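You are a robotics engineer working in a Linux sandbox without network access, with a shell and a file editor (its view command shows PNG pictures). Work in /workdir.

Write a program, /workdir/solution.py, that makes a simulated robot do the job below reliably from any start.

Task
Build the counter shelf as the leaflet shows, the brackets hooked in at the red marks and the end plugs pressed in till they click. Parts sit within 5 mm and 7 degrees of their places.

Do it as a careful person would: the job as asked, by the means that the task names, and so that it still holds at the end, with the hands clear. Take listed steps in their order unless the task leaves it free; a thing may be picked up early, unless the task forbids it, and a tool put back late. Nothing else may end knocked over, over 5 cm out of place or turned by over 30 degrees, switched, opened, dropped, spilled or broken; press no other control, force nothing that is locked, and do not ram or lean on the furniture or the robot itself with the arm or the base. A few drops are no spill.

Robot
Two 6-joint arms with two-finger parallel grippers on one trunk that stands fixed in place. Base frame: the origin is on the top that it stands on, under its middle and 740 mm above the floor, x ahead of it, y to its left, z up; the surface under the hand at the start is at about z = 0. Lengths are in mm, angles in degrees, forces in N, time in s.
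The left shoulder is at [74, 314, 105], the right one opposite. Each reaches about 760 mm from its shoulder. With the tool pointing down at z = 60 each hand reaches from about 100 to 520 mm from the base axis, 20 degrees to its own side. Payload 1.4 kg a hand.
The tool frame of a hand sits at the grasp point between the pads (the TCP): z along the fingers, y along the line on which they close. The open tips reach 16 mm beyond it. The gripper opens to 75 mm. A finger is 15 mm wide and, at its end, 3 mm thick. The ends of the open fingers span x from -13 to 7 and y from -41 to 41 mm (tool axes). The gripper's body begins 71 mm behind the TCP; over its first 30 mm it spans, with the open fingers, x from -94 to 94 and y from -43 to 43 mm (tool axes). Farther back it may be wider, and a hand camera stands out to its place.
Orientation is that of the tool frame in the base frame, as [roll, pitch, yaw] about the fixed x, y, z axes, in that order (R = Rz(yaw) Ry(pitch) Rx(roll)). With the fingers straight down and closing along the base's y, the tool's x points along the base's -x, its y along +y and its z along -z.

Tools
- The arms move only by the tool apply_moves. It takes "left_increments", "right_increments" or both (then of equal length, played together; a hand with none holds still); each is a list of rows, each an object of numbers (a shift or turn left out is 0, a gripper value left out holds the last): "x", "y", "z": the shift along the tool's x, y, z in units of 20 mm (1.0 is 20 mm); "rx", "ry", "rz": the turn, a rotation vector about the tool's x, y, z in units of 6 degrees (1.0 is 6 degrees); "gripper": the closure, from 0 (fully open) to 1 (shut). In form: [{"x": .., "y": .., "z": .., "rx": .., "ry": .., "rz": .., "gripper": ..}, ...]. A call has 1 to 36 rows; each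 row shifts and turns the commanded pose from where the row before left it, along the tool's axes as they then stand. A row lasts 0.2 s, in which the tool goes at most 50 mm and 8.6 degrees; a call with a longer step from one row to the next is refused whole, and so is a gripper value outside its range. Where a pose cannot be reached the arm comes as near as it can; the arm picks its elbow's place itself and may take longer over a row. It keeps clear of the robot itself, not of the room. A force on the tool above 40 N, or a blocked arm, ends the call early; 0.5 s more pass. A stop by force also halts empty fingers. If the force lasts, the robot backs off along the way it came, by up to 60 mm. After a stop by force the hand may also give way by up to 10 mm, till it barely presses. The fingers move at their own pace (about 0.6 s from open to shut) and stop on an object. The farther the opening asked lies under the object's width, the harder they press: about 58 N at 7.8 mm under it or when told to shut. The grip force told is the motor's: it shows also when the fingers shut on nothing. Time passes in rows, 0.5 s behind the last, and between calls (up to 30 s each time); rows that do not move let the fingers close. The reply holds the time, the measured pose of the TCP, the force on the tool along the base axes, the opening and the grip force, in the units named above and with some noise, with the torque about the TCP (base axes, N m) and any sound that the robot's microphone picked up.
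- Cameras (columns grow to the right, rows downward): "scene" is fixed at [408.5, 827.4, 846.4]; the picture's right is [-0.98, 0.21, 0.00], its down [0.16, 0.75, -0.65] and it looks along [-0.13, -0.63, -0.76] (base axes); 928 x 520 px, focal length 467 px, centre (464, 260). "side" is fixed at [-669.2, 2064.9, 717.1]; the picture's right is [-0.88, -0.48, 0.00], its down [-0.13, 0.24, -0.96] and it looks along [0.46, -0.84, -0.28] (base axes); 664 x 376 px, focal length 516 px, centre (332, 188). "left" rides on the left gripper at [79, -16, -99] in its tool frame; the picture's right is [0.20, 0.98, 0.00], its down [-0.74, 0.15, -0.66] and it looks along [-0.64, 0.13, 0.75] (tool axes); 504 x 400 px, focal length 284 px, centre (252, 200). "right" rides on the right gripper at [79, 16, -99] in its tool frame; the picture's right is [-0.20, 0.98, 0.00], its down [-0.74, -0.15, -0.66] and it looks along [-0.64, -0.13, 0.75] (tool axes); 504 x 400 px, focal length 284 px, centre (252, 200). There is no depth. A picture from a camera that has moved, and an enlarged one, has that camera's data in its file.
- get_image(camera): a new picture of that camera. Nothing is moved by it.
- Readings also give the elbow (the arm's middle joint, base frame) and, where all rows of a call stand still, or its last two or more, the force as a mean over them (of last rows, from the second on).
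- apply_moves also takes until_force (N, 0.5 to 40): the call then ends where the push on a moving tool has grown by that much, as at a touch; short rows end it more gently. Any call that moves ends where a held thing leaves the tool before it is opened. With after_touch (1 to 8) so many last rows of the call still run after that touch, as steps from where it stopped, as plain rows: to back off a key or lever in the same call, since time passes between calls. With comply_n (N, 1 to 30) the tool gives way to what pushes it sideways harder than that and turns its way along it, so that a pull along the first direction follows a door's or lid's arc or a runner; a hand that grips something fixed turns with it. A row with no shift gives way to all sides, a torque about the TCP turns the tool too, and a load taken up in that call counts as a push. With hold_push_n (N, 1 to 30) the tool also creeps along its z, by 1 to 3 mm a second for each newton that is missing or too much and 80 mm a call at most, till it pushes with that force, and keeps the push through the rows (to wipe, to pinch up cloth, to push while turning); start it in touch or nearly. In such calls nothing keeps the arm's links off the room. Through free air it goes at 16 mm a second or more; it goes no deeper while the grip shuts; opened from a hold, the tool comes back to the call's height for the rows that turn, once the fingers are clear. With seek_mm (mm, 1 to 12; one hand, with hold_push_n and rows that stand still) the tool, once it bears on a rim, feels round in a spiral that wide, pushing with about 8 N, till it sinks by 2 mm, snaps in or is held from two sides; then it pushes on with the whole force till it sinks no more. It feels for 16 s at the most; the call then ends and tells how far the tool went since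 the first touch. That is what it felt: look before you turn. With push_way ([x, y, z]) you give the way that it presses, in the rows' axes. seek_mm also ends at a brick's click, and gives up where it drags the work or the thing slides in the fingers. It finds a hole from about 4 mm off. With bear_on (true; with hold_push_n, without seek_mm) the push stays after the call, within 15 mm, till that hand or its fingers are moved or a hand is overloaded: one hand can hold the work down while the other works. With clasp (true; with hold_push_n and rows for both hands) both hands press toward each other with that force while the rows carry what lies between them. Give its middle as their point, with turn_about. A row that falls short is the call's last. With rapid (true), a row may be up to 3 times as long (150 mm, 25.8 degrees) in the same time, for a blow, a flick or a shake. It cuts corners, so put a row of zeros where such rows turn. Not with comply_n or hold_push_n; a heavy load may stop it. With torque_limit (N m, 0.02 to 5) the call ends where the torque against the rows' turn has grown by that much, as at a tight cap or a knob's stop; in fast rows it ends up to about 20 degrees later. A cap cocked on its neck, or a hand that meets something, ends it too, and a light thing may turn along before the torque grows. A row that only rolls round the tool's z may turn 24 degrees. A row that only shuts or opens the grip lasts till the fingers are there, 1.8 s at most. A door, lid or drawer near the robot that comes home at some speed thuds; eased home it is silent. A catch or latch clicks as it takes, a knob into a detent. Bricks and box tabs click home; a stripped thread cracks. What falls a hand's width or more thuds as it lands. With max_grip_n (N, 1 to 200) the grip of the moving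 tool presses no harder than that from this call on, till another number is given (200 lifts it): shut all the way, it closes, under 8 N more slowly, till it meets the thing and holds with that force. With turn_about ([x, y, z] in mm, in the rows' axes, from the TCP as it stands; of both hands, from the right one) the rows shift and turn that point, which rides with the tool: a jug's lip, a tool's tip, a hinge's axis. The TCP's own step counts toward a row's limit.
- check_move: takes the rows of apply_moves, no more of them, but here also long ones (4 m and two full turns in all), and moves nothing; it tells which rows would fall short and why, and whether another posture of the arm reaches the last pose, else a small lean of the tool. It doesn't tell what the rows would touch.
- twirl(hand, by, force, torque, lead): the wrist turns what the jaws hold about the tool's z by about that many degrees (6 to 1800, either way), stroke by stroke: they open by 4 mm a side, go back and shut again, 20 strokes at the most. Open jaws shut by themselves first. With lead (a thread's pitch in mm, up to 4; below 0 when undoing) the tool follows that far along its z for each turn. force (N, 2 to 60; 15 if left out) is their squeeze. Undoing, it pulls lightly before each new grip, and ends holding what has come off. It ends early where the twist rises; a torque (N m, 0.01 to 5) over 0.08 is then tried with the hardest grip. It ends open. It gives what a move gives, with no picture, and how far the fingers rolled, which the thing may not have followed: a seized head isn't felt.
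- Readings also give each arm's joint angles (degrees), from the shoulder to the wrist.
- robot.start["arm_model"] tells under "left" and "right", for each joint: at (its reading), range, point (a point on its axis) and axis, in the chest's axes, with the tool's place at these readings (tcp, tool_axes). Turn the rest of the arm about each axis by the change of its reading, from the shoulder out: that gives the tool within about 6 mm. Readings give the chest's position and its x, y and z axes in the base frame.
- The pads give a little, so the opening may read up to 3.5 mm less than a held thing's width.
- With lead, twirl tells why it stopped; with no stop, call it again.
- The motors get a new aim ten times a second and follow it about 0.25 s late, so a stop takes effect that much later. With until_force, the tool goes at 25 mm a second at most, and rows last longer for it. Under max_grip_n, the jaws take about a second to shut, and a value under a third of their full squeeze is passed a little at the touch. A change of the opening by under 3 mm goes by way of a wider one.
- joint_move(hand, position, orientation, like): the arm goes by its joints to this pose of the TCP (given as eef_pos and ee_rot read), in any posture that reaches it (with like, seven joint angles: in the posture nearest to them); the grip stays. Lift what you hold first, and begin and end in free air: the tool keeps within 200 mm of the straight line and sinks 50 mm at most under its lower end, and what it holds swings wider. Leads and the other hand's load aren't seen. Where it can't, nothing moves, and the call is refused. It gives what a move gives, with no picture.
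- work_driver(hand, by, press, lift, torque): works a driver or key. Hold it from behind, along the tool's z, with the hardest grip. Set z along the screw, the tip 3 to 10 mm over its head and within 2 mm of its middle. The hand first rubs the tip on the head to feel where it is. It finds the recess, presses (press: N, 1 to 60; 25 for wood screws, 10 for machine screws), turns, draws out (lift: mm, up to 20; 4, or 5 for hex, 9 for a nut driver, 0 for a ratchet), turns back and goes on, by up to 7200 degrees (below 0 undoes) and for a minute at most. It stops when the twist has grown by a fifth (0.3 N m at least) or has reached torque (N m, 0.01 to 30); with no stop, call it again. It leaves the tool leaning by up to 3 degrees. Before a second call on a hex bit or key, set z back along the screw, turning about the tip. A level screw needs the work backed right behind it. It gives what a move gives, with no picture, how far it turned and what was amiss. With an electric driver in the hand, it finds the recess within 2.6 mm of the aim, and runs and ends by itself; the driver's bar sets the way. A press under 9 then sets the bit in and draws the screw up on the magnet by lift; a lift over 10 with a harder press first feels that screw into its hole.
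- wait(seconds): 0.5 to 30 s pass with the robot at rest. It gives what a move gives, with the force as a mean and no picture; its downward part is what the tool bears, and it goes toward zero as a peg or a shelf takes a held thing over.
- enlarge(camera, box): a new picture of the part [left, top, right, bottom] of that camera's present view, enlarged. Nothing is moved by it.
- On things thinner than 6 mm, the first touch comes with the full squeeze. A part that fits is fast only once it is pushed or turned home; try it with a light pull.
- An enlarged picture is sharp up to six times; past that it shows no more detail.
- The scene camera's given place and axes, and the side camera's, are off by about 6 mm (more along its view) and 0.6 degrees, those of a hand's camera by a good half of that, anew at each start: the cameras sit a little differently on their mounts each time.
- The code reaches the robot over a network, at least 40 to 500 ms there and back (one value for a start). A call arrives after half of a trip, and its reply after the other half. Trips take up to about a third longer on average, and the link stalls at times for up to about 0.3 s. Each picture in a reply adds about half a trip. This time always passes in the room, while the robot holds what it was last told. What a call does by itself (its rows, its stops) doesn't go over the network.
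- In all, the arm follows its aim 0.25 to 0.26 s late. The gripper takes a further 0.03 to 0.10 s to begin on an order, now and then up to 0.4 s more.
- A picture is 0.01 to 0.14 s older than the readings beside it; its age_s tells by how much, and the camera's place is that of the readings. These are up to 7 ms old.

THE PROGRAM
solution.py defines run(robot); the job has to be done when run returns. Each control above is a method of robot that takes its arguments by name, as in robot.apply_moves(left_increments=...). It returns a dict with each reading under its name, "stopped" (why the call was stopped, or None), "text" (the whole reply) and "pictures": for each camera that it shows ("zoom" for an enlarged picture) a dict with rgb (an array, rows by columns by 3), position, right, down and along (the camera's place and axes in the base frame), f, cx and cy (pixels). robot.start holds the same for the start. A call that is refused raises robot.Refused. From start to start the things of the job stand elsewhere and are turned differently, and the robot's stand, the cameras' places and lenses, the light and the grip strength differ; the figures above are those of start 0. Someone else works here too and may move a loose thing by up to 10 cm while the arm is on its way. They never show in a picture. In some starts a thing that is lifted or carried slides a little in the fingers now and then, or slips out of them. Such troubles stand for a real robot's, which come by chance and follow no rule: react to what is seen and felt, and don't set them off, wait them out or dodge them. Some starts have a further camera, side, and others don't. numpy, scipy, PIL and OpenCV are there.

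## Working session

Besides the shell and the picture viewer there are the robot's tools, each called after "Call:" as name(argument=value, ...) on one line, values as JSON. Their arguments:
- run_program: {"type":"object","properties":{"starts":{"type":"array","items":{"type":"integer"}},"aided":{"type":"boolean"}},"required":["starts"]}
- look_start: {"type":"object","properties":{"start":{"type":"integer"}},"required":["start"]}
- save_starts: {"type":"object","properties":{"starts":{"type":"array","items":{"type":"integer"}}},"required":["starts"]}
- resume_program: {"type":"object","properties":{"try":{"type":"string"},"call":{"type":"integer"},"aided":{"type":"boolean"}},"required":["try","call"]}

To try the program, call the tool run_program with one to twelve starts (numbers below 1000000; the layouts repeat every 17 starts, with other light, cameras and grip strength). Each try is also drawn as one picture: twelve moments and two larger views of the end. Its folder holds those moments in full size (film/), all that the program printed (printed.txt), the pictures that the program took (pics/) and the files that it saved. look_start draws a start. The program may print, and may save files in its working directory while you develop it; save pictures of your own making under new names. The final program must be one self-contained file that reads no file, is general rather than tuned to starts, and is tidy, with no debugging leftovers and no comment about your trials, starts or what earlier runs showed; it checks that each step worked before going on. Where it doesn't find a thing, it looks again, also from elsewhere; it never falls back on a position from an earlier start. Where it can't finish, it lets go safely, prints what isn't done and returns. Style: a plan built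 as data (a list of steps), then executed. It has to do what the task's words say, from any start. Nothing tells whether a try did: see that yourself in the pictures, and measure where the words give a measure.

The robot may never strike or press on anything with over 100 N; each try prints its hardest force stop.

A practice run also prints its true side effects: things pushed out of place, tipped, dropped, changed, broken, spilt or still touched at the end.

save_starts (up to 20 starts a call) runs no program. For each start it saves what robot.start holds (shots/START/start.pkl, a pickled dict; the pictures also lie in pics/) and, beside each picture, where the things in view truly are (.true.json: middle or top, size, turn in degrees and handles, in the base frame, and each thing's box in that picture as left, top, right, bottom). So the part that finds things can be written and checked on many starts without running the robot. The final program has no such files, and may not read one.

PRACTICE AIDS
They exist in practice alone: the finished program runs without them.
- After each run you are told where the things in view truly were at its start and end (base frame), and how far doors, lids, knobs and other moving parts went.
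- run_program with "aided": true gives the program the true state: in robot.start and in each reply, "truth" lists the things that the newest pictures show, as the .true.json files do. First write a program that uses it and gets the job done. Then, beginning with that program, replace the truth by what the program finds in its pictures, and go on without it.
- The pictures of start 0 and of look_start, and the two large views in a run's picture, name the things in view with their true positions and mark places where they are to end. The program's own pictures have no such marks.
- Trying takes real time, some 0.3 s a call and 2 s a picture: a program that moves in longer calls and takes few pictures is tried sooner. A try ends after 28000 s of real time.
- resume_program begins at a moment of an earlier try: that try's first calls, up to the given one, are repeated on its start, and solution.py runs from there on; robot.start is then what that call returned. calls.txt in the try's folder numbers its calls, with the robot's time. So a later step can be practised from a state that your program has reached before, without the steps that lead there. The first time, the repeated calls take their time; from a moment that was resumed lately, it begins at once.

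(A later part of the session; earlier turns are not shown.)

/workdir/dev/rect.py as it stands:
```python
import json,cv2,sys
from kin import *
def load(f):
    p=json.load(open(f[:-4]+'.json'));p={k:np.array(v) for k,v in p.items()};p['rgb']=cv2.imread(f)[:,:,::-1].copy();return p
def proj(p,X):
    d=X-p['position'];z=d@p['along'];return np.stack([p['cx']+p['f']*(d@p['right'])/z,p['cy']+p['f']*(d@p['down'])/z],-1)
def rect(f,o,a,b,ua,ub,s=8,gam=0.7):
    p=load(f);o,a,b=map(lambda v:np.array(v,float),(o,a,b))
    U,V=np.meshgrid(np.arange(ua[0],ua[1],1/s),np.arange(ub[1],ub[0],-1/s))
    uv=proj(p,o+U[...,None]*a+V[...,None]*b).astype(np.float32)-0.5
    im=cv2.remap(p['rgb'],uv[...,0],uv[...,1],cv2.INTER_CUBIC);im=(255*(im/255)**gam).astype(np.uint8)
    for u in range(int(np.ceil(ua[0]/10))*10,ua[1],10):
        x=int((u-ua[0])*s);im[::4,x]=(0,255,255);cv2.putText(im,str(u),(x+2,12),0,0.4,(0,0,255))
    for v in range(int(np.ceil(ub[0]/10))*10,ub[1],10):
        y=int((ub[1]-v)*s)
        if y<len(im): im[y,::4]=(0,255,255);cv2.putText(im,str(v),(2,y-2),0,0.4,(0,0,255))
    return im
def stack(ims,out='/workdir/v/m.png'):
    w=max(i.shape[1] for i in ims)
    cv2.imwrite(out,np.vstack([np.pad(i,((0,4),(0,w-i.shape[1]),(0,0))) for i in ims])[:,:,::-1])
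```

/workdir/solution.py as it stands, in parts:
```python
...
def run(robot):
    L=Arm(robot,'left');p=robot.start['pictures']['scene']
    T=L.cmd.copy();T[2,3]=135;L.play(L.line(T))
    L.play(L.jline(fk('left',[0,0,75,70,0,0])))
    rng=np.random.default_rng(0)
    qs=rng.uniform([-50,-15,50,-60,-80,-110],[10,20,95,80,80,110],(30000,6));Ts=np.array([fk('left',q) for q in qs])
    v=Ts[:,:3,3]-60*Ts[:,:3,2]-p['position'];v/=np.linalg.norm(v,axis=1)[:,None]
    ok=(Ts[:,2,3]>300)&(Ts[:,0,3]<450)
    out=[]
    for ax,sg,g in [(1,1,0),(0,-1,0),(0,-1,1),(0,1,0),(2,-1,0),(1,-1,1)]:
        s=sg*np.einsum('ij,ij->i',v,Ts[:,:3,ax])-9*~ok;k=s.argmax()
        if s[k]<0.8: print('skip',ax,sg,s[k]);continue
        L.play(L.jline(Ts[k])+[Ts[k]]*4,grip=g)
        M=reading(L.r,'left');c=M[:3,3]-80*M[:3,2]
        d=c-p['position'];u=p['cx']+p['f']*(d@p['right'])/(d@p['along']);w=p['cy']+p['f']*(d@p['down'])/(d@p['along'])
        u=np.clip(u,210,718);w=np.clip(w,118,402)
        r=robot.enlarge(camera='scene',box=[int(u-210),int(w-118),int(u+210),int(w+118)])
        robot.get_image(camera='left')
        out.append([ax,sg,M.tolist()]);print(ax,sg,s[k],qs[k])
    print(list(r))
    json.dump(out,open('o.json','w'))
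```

View /workdir/v/m.png

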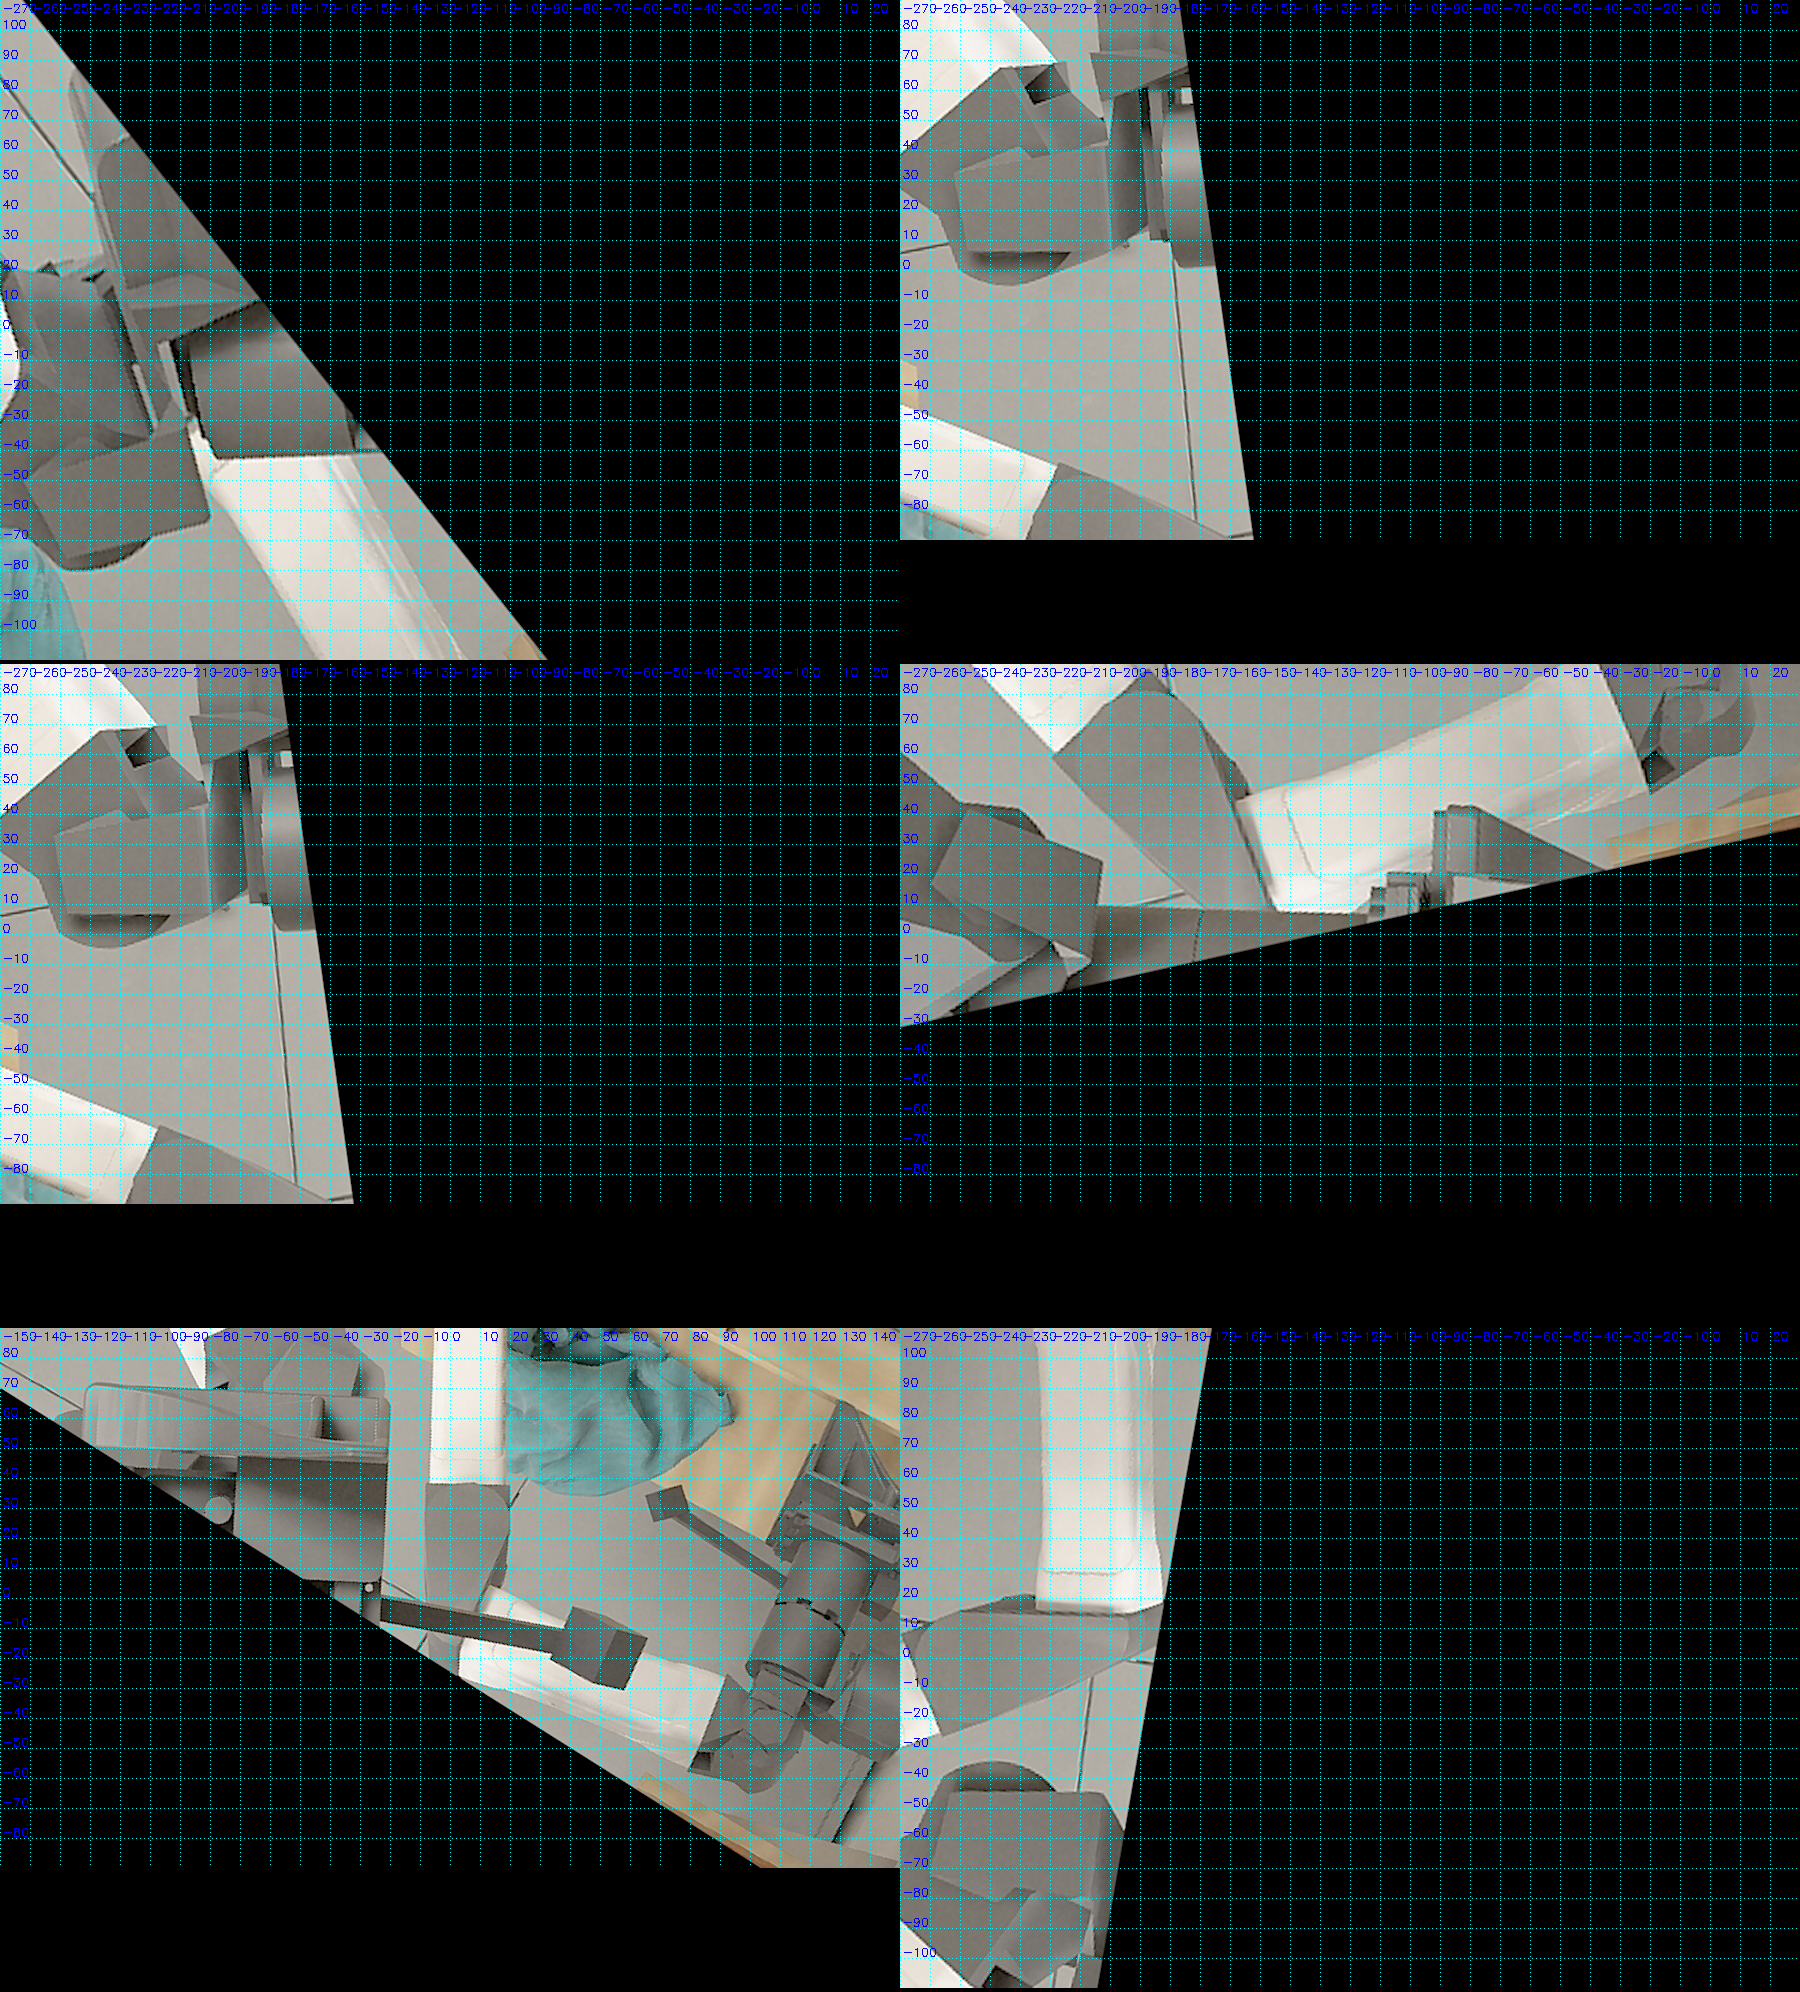

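```bash
cd /workdir; python3 - <<'E'
s=open('solution.py').read()
s=s.replace("['scene']","['side']").replace("camera='scene',box=[int(u-210),int(w-118),int(u+210),int(w+118)]","camera='side',box=[int(u-55),int(w-31),int(u+55),int(w+31)]").replace("u=np.clip(u,210,718);w=np.clip(w,118,402)","")
s=s.replace("[10,20,95,80,80,110]","[70,20,95,80,80,110]").replace("[(1,1,0),(0,-1,0),(0,-1,1),(0,1,0),(2,-1,0),(1,-1,1)]","[(1,-1,0),(0,-1,0),(0,-1,1),(2,-1,0)]")
open('solution.py','w').write(s)
E
```

```text
(no output)
```

Call:
run_program(starts=[4])

```text
start 4: the program crashed; ended at 13 s after 4 calls; force stops 0; side effects: none; picture: runs/011_start4/film.png
truly, at the start (base frame, mm): shelf plinth middle [274.0, 193.0, 35.0], turned -103.0 degrees; slotted upright middle [381.0, 430.0, 28.0], turned -90.0 degrees; hook bracket middle [313.0, 483.0, 35.0], turned -90.0 degrees; hook bracket middle [468.0, 483.0, 35.0], turned -90.0 degrees; shelf board middle [381.0, 590.0, 56.0], turned -180.0 degrees; front rail middle [401.0, 533.0, 24.0], turned 0.0 degrees; slotted upright middle [385.0, -108.0, 28.0], turned -91.0 degrees; hook bracket middle [317.0, -160.0, 35.0], turned -91.0 degrees; hook bracket middle [472.0, -161.0, 35.0], turned -91.0 degrees; shelf board middle [384.0, -267.0, 56.0], turned -1.0 degrees; front rail middle [404.0, -211.0, 24.0], turned -1.0 degrees; end plug middle [286.0, 638.0, 12.0], turned -104.0 degrees; end plug middle [140.0, -259.0, 12.0], turned -69.0 degrees; shelf parts tray middle [385.0, -186.0, 21.0], turned -91.0 degrees; shelf parts tray middle [381.0, 508.0, 21.0], turned -90.0 degrees; teal t-shirt middle [161.0, -569.0, 44.0], its own corners (two of the hem, then the upper outer ends) [[173.0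, -638.0, 1.0], [169.0, -428.0, 9.0], [222.0, -515.0, 1.0], [212.0, -554.0, 1.0]], the middle of its top edge [234.0, -499.0, 1.0], 14% lying open
truly, at the end (base frame, mm): shelf plinth middle [274.0, 193.0, 35.0], turned -103.0 degrees; slotted upright middle [381.0, 430.0, 28.0], turned -90.0 degrees; hook bracket middle [313.0, 483.0, 35.0], turned -90.0 degrees; hook bracket middle [468.0, 483.0, 35.0], turned -90.0 degrees; shelf board middle [381.0, 590.0, 56.0], turned -180.0 degrees; front rail middle [401.0, 533.0, 24.0], turned 0.0 degrees; slotted upright middle [385.0, -108.0, 28.0], turned -91.0 degrees; hook bracket middle [317.0, -160.0, 35.0], turned -91.0 degrees; hook bracket middle [472.0, -161.0, 35.0], turned -91.0 degrees; shelf board middle [384.0, -267.0, 56.0], turned -1.0 degrees; front rail middle [404.0, -211.0, 24.0], turned -1.0 degrees; end plug middle [286.0, 638.0, 12.0], turned -104.0 degrees; end plug middle [140.0, -259.0, 12.0], turned -69.0 degrees; shelf parts tray middle [385.0, -186.0, 21.0], turned -91.0 degrees; teal t-shirt middle [161.0, -569.0, 44.0], its own corners (two of the hem, then the upper outer ends) [[173.0, -638.0, 1.0], [169.0, -428.0, 9.0], [222.0, -515.0, 1.0], [212.0, -554.0, 1.0]], the middle of its top edge [234.0, -499.0, 1.0], 14% lying open
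Traceback (most recent call last):
  File "solution.py", line 20, in run
    r=robot.enlarge(camera='side',box=[int(u-55),int(w-31),int(u+55),int(w+31)])
Refused: -94 is not a number from 0 to 376
```

```bash
cd /workdir/dev; python3 -c "
from rect import *
import glob
d=glob.glob('/workdir/runs/011*')[0]
z=sorted(glob.glob(d+'/pics/*zoom.png'));o=json.load(open(d+'/o.json'))
ims=[]
for f,(ax,sg,M) in zip(z,o):
    M=np.array(M);R=M[:3,:3];p=M[:3,3]
    if ax==1: ims.append(rect(f,p,R[:,2],R[:,0],(-230,40),(-110,110),s=3,gam=0.5))
    if ax==0: ims.append(rect(f,p-20*R[:,0],R[:,2],R[:,1],(-230,40),(-90,90),s=3,gam=0.5))
    if ax==2: ims.append(rect(f,p-70*R[:,2],R[:,0],R[:,1],(-135,135),(-90,90),s=3,gam=0.5))
print([i[:2] for i in o])
ims=[np.pad(i,((0,ims[k//2*2].shape[0]-i.shape[0]),(0,0),(0,0))) for k,i in enumerate(ims)]
stack([np.hstack(ims[i:i+2]) for i in range(0,len(ims),2)])
"

```

```text
Traceback (most recent call last):
  File "<string>", line 5, in <module>
    z=sorted(glob.glob(d+'/pics/*zoom.png'));o=json.load(open(d+'/o.json'))
                                                         ~~~~^^^^^^^^^^^^^
FileNotFoundError: [Errno 2] No such file or directory: '/workdir/runs/011_start4/o.json'
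```

View /workdir/v/m.png

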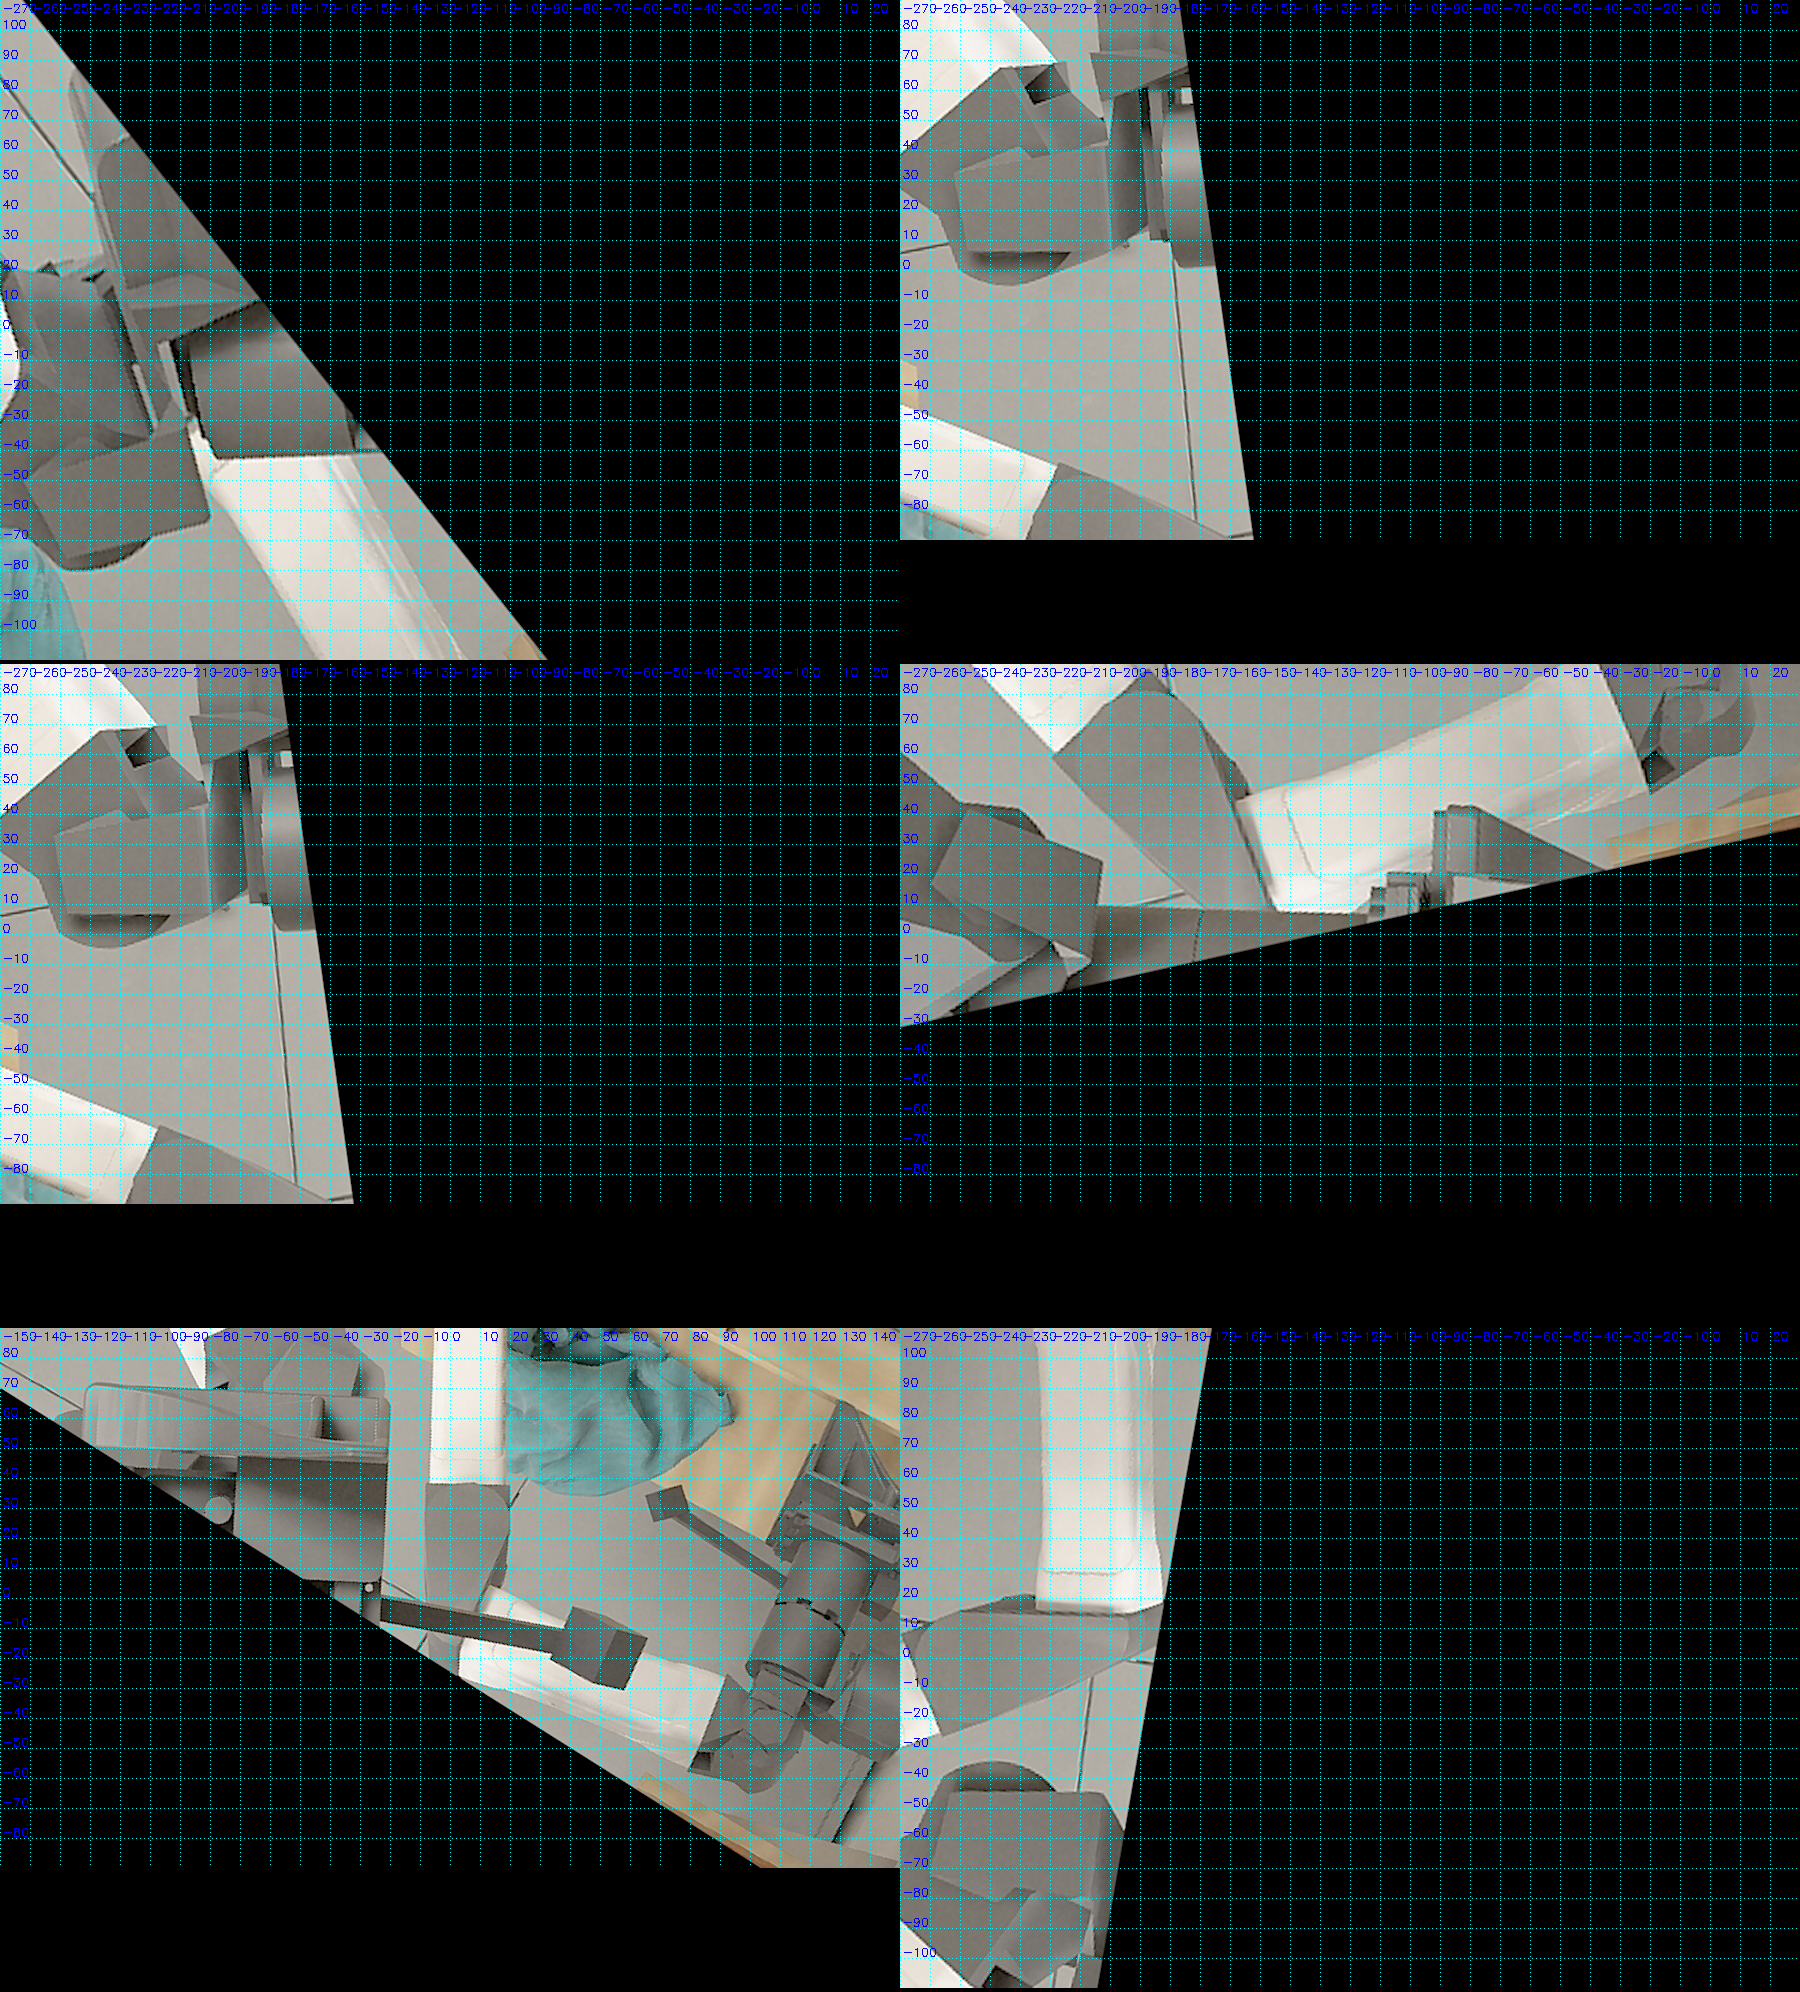

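```bash
cd /workdir; python3 - <<'E'
s=open('solution.py').read()
s=s.replace("    out=[]","    ok&=(Ts[:,2,3]<480)&(abs(v@p['down']/(v@p['along']))*p['f']<150)&(abs(v@p['right']/(v@p['along']))*p['f']<270)\n    out=[]").replace("[-50,-15,50,-60,-80,-110],[70,20,95,80,80,110]","[-50,-15,60,-30,-80,-110],[80,25,115,80,80,110]").replace(">300",">250")
open('solution.py','w').write(s)
E
```

```text
(no output)
```

Call:
run_program(starts=[16])

```text
start 16: the program ran to its end; ended at 20 s after 14 calls; force stops 0; side effects: none; picture: runs/012_start16/film.png
truly, at the start (base frame, mm): shelf plinth middle [225.0, -22.0, 35.0], turned -74.0 degrees; slotted upright middle [381.0, 230.0, 28.0], turned -90.0 degrees; hook bracket middle [313.0, 283.0, 35.0], turned -90.0 degrees; hook bracket middle [468.0, 283.0, 35.0], turned -90.0 degrees; shelf board middle [381.0, 389.0, 56.0], turned -180.0 degrees; front rail middle [358.0, 333.0, 24.0], turned 8.0 degrees; slotted upright middle [381.0, -290.0, 28.0], turned -90.0 degrees; hook bracket middle [313.0, -343.0, 35.0], turned -90.0 degrees; hook bracket middle [468.0, -343.0, 35.0], turned -90.0 degrees; shelf board middle [381.0, -450.0, 56.0], turned 0.0 degrees; front rail middle [401.0, -393.0, 24.0], turned 0.0 degrees; end plug middle [174.0, 346.0, 12.0], turned 166.0 degrees; end plug middle [172.0, -402.0, 12.0], turned -169.0 degrees; shelf parts tray middle [381.0, 308.0, 21.0], turned -90.0 degrees; shelf parts tray middle [381.0, -368.0, 21.0], turned -90.0 degrees; counter shelf leaflet middle [511.0, -30.0, 133.0], turned -90.0 degrees
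truly, at the end (base frame, mm): shelf plinth middle [225.0, -22.0, 35.0], turned -74.0 degrees; slotted upright middle [381.0, 230.0, 28.0], turned -90.0 degrees; hook bracket middle [313.0, 283.0, 35.0], turned -90.0 degrees; hook bracket middle [468.0, 283.0, 35.0], turned -90.0 degrees; shelf board middle [381.0, 389.0, 56.0], turned -180.0 degrees; front rail middle [358.0, 333.0, 24.0], turned 8.0 degrees; slotted upright middle [381.0, -290.0, 28.0], turned -90.0 degrees; hook bracket middle [313.0, -343.0, 35.0], turned -90.0 degrees; hook bracket middle [468.0, -343.0, 35.0], turned -90.0 degrees; shelf board middle [381.0, -450.0, 56.0], turned 0.0 degrees; front rail middle [401.0, -393.0, 24.0], turned 0.0 degrees; end plug middle [174.0, 346.0, 12.0], turned 166.0 degrees; end plug middle [172.0, -402.0, 12.0], turned -169.0 degrees; shelf parts tray middle [381.0, -368.0, 21.0], turned -90.0 degrees; counter shelf leaflet middle [511.0, -30.0, 133.0], turned -90.0 degrees
1 -1 0.9990550809944976 [ 23.61  -3.88  77.67  67.07  35.89 -24.61]
0 -1 0.9998363332923768 [-8.72 14.78 63.88 65.77 62.46 44.85]
0 -1 0.9998363332923768 [-8.72 14.78 63.88 65.77 62.46 44.85]
2 -1 0.9741597093385181 [ 73.25  -5.47  69.78  68.01  79.3  -56.56]
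['stopped', 'text', '6.04 times; it has an f, cx and cy of its own', 'pictures']
```

```bash
cd /workdir/dev; rm ../v/m.png; python3 -c "
from rect import *
import glob
d=glob.glob('/workdir/runs/012*')[0]
z=sorted(glob.glob(d+'/pics/*zoom.png'));o=json.load(open(d+'/o.json'))
ims=[]
for f,(ax,sg,M) in zip(z,o):
    M=np.array(M);R=M[:3,:3];p=M[:3,3]
    if ax==1: ims.append(rect(f,p,R[:,2],R[:,0],(-230,40),(-110,110),s=3,gam=0.5))
    if ax==0: ims.append(rect(f,p-20*R[:,0],R[:,2],R[:,1],(-230,40),(-90,90),s=3,gam=0.5))
    if ax==2: ims.append(rect(f,p-70*R[:,2],R[:,0],R[:,1],(-135,135),(-90,90),s=3,gam=0.5))
print([i[:2] for i in o])
ims=[np.pad(i,((0,ims[k//2*2].shape[0]-i.shape[0]),(0,0),(0,0))) for k,i in enumerate(ims)]
stack([np.hstack(ims[i:i+2]) for i in range(0,len(ims),2)])
"

```

```text
[[1, -1], [0, -1], [0, -1], [2, -1]]
```

View /workdir/v/m.png

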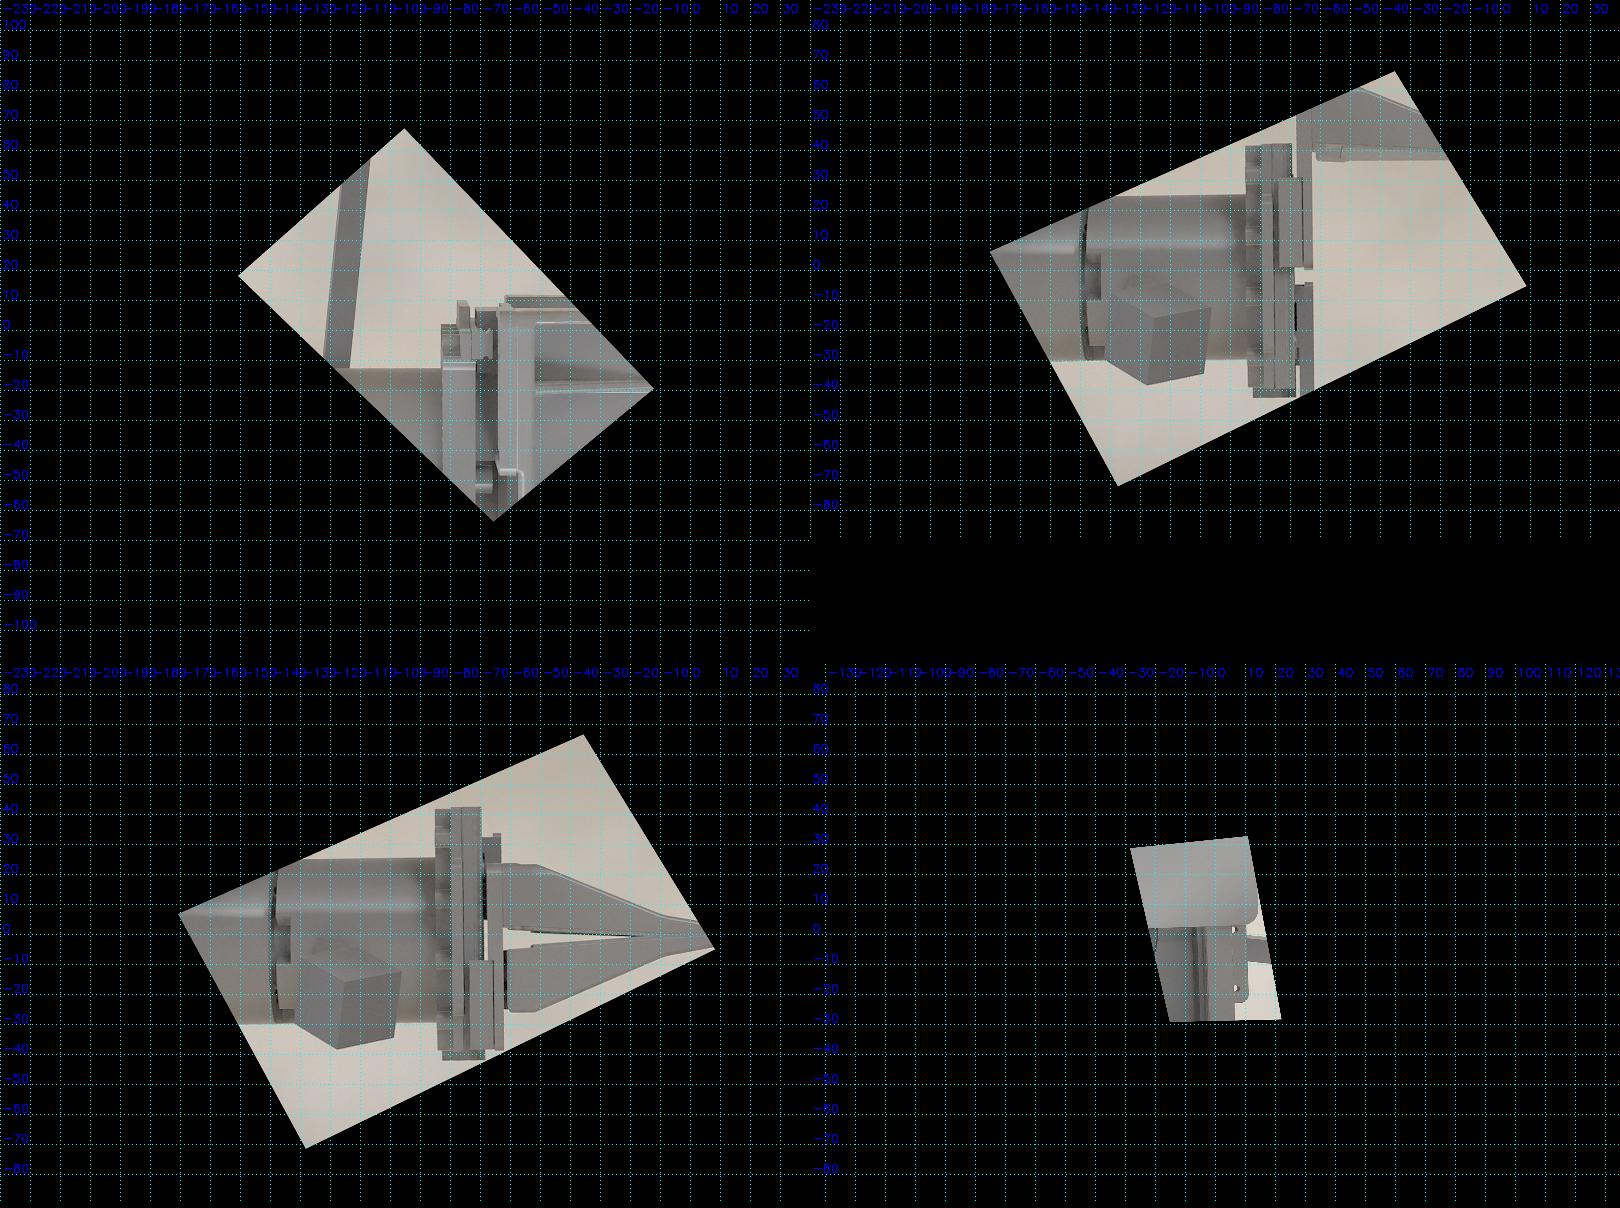

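```bash
cd /workdir; python3 - <<'E'
s=open('solution.py').read()
s=s.replace("box=[int(u-55),int(w-31),int(u+55),int(w+31)]","box=[max(0,int(u-b*1.77)),max(0,int(w-b)),min(664,int(u+b*1.77)),min(376,int(w+b))]").replace("        r=robot.enlarge","        b=165*p['f']/(d@p['along'])\n        r=robot.enlarge").replace("(0,-1,0),(0,-1,1),","(0,-1,0),").replace("c=M[:3,3]-80*M[:3,2]","c=M[:3,3]-100*M[:3,2]").replace("<150)","<100)")
open('solution.py','w').write(s)
E
```

```text
(no output)
```

Call:
run_program(starts=[16])

```text
start 16: the program ran to its end; ended at 17 s after 11 calls; force stops 0; side effects: none; picture: runs/013_start16/film.png
truly, at the start (base frame, mm): shelf plinth middle [225.0, -22.0, 35.0], turned -74.0 degrees; slotted upright middle [381.0, 230.0, 28.0], turned -90.0 degrees; hook bracket middle [313.0, 283.0, 35.0], turned -90.0 degrees; hook bracket middle [468.0, 283.0, 35.0], turned -90.0 degrees; shelf board middle [381.0, 389.0, 56.0], turned -180.0 degrees; front rail middle [358.0, 333.0, 24.0], turned 8.0 degrees; slotted upright middle [381.0, -290.0, 28.0], turned -90.0 degrees; hook bracket middle [313.0, -343.0, 35.0], turned -90.0 degrees; hook bracket middle [468.0, -343.0, 35.0], turned -90.0 degrees; shelf board middle [381.0, -450.0, 56.0], turned 0.0 degrees; front rail middle [401.0, -393.0, 24.0], turned 0.0 degrees; end plug middle [174.0, 346.0, 12.0], turned 166.0 degrees; end plug middle [172.0, -402.0, 12.0], turned -169.0 degrees; shelf parts tray middle [381.0, 308.0, 21.0], turned -90.0 degrees; shelf parts tray middle [381.0, -368.0, 21.0], turned -90.0 degrees; counter shelf leaflet middle [511.0, -30.0, 133.0], turned -90.0 degrees
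truly, at the end (base frame, mm): shelf plinth middle [225.0, -22.0, 35.0], turned -74.0 degrees; slotted upright middle [381.0, 230.0, 28.0], turned -90.0 degrees; hook bracket middle [313.0, 283.0, 35.0], turned -90.0 degrees; hook bracket middle [468.0, 283.0, 35.0], turned -90.0 degrees; shelf board middle [381.0, 389.0, 56.0], turned -180.0 degrees; front rail middle [358.0, 333.0, 24.0], turned 8.0 degrees; slotted upright middle [381.0, -290.0, 28.0], turned -90.0 degrees; hook bracket middle [313.0, -343.0, 35.0], turned -90.0 degrees; hook bracket middle [468.0, -343.0, 35.0], turned -90.0 degrees; shelf board middle [381.0, -450.0, 56.0], turned 0.0 degrees; front rail middle [401.0, -393.0, 24.0], turned 0.0 degrees; end plug middle [174.0, 346.0, 12.0], turned 166.0 degrees; end plug middle [172.0, -402.0, 12.0], turned -169.0 degrees; shelf parts tray middle [381.0, -368.0, 21.0], turned -90.0 degrees; counter shelf leaflet middle [511.0, -30.0, 133.0], turned -90.0 degrees
1 -1 0.9990550809944976 [ 23.61  -3.88  77.67  67.07  35.89 -24.61]
0 -1 0.9990473363664034 [-22.39   3.72 107.85  35.11  79.7   47.11]
2 -1 0.9311948863080267 [76.36  3.78 77.9  67.28 77.68 49.51]
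['stopped', 'text', '1.10 times; it has an f, cx and cy of its own', 'pictures']
```

```bash
cd /workdir/dev; rm ../v/m.png; sed -i "s/cv2.putText(im,str(u)/(u%20==0) and cv2.putText(im,str(u)/; s/(0,0,255)/(255,0,0)/g" rect.py; python3 -c "
from rect import *
import glob
d=glob.glob('/workdir/runs/013*')[0]
z=sorted(glob.glob(d+'/pics/*zoom.png'));o=json.load(open(d+'/o.json'))
ims=[]
for f,(ax,sg,M) in zip(z,o):
    M=np.array(M);R=M[:3,:3];p=M[:3,3]
    if ax==1: ims.append(rect(f,p,R[:,2],R[:,0],(-280,40),(-130,120),s=4,gam=0.5))
stack(ims)
"

```

```text
(no output)
```

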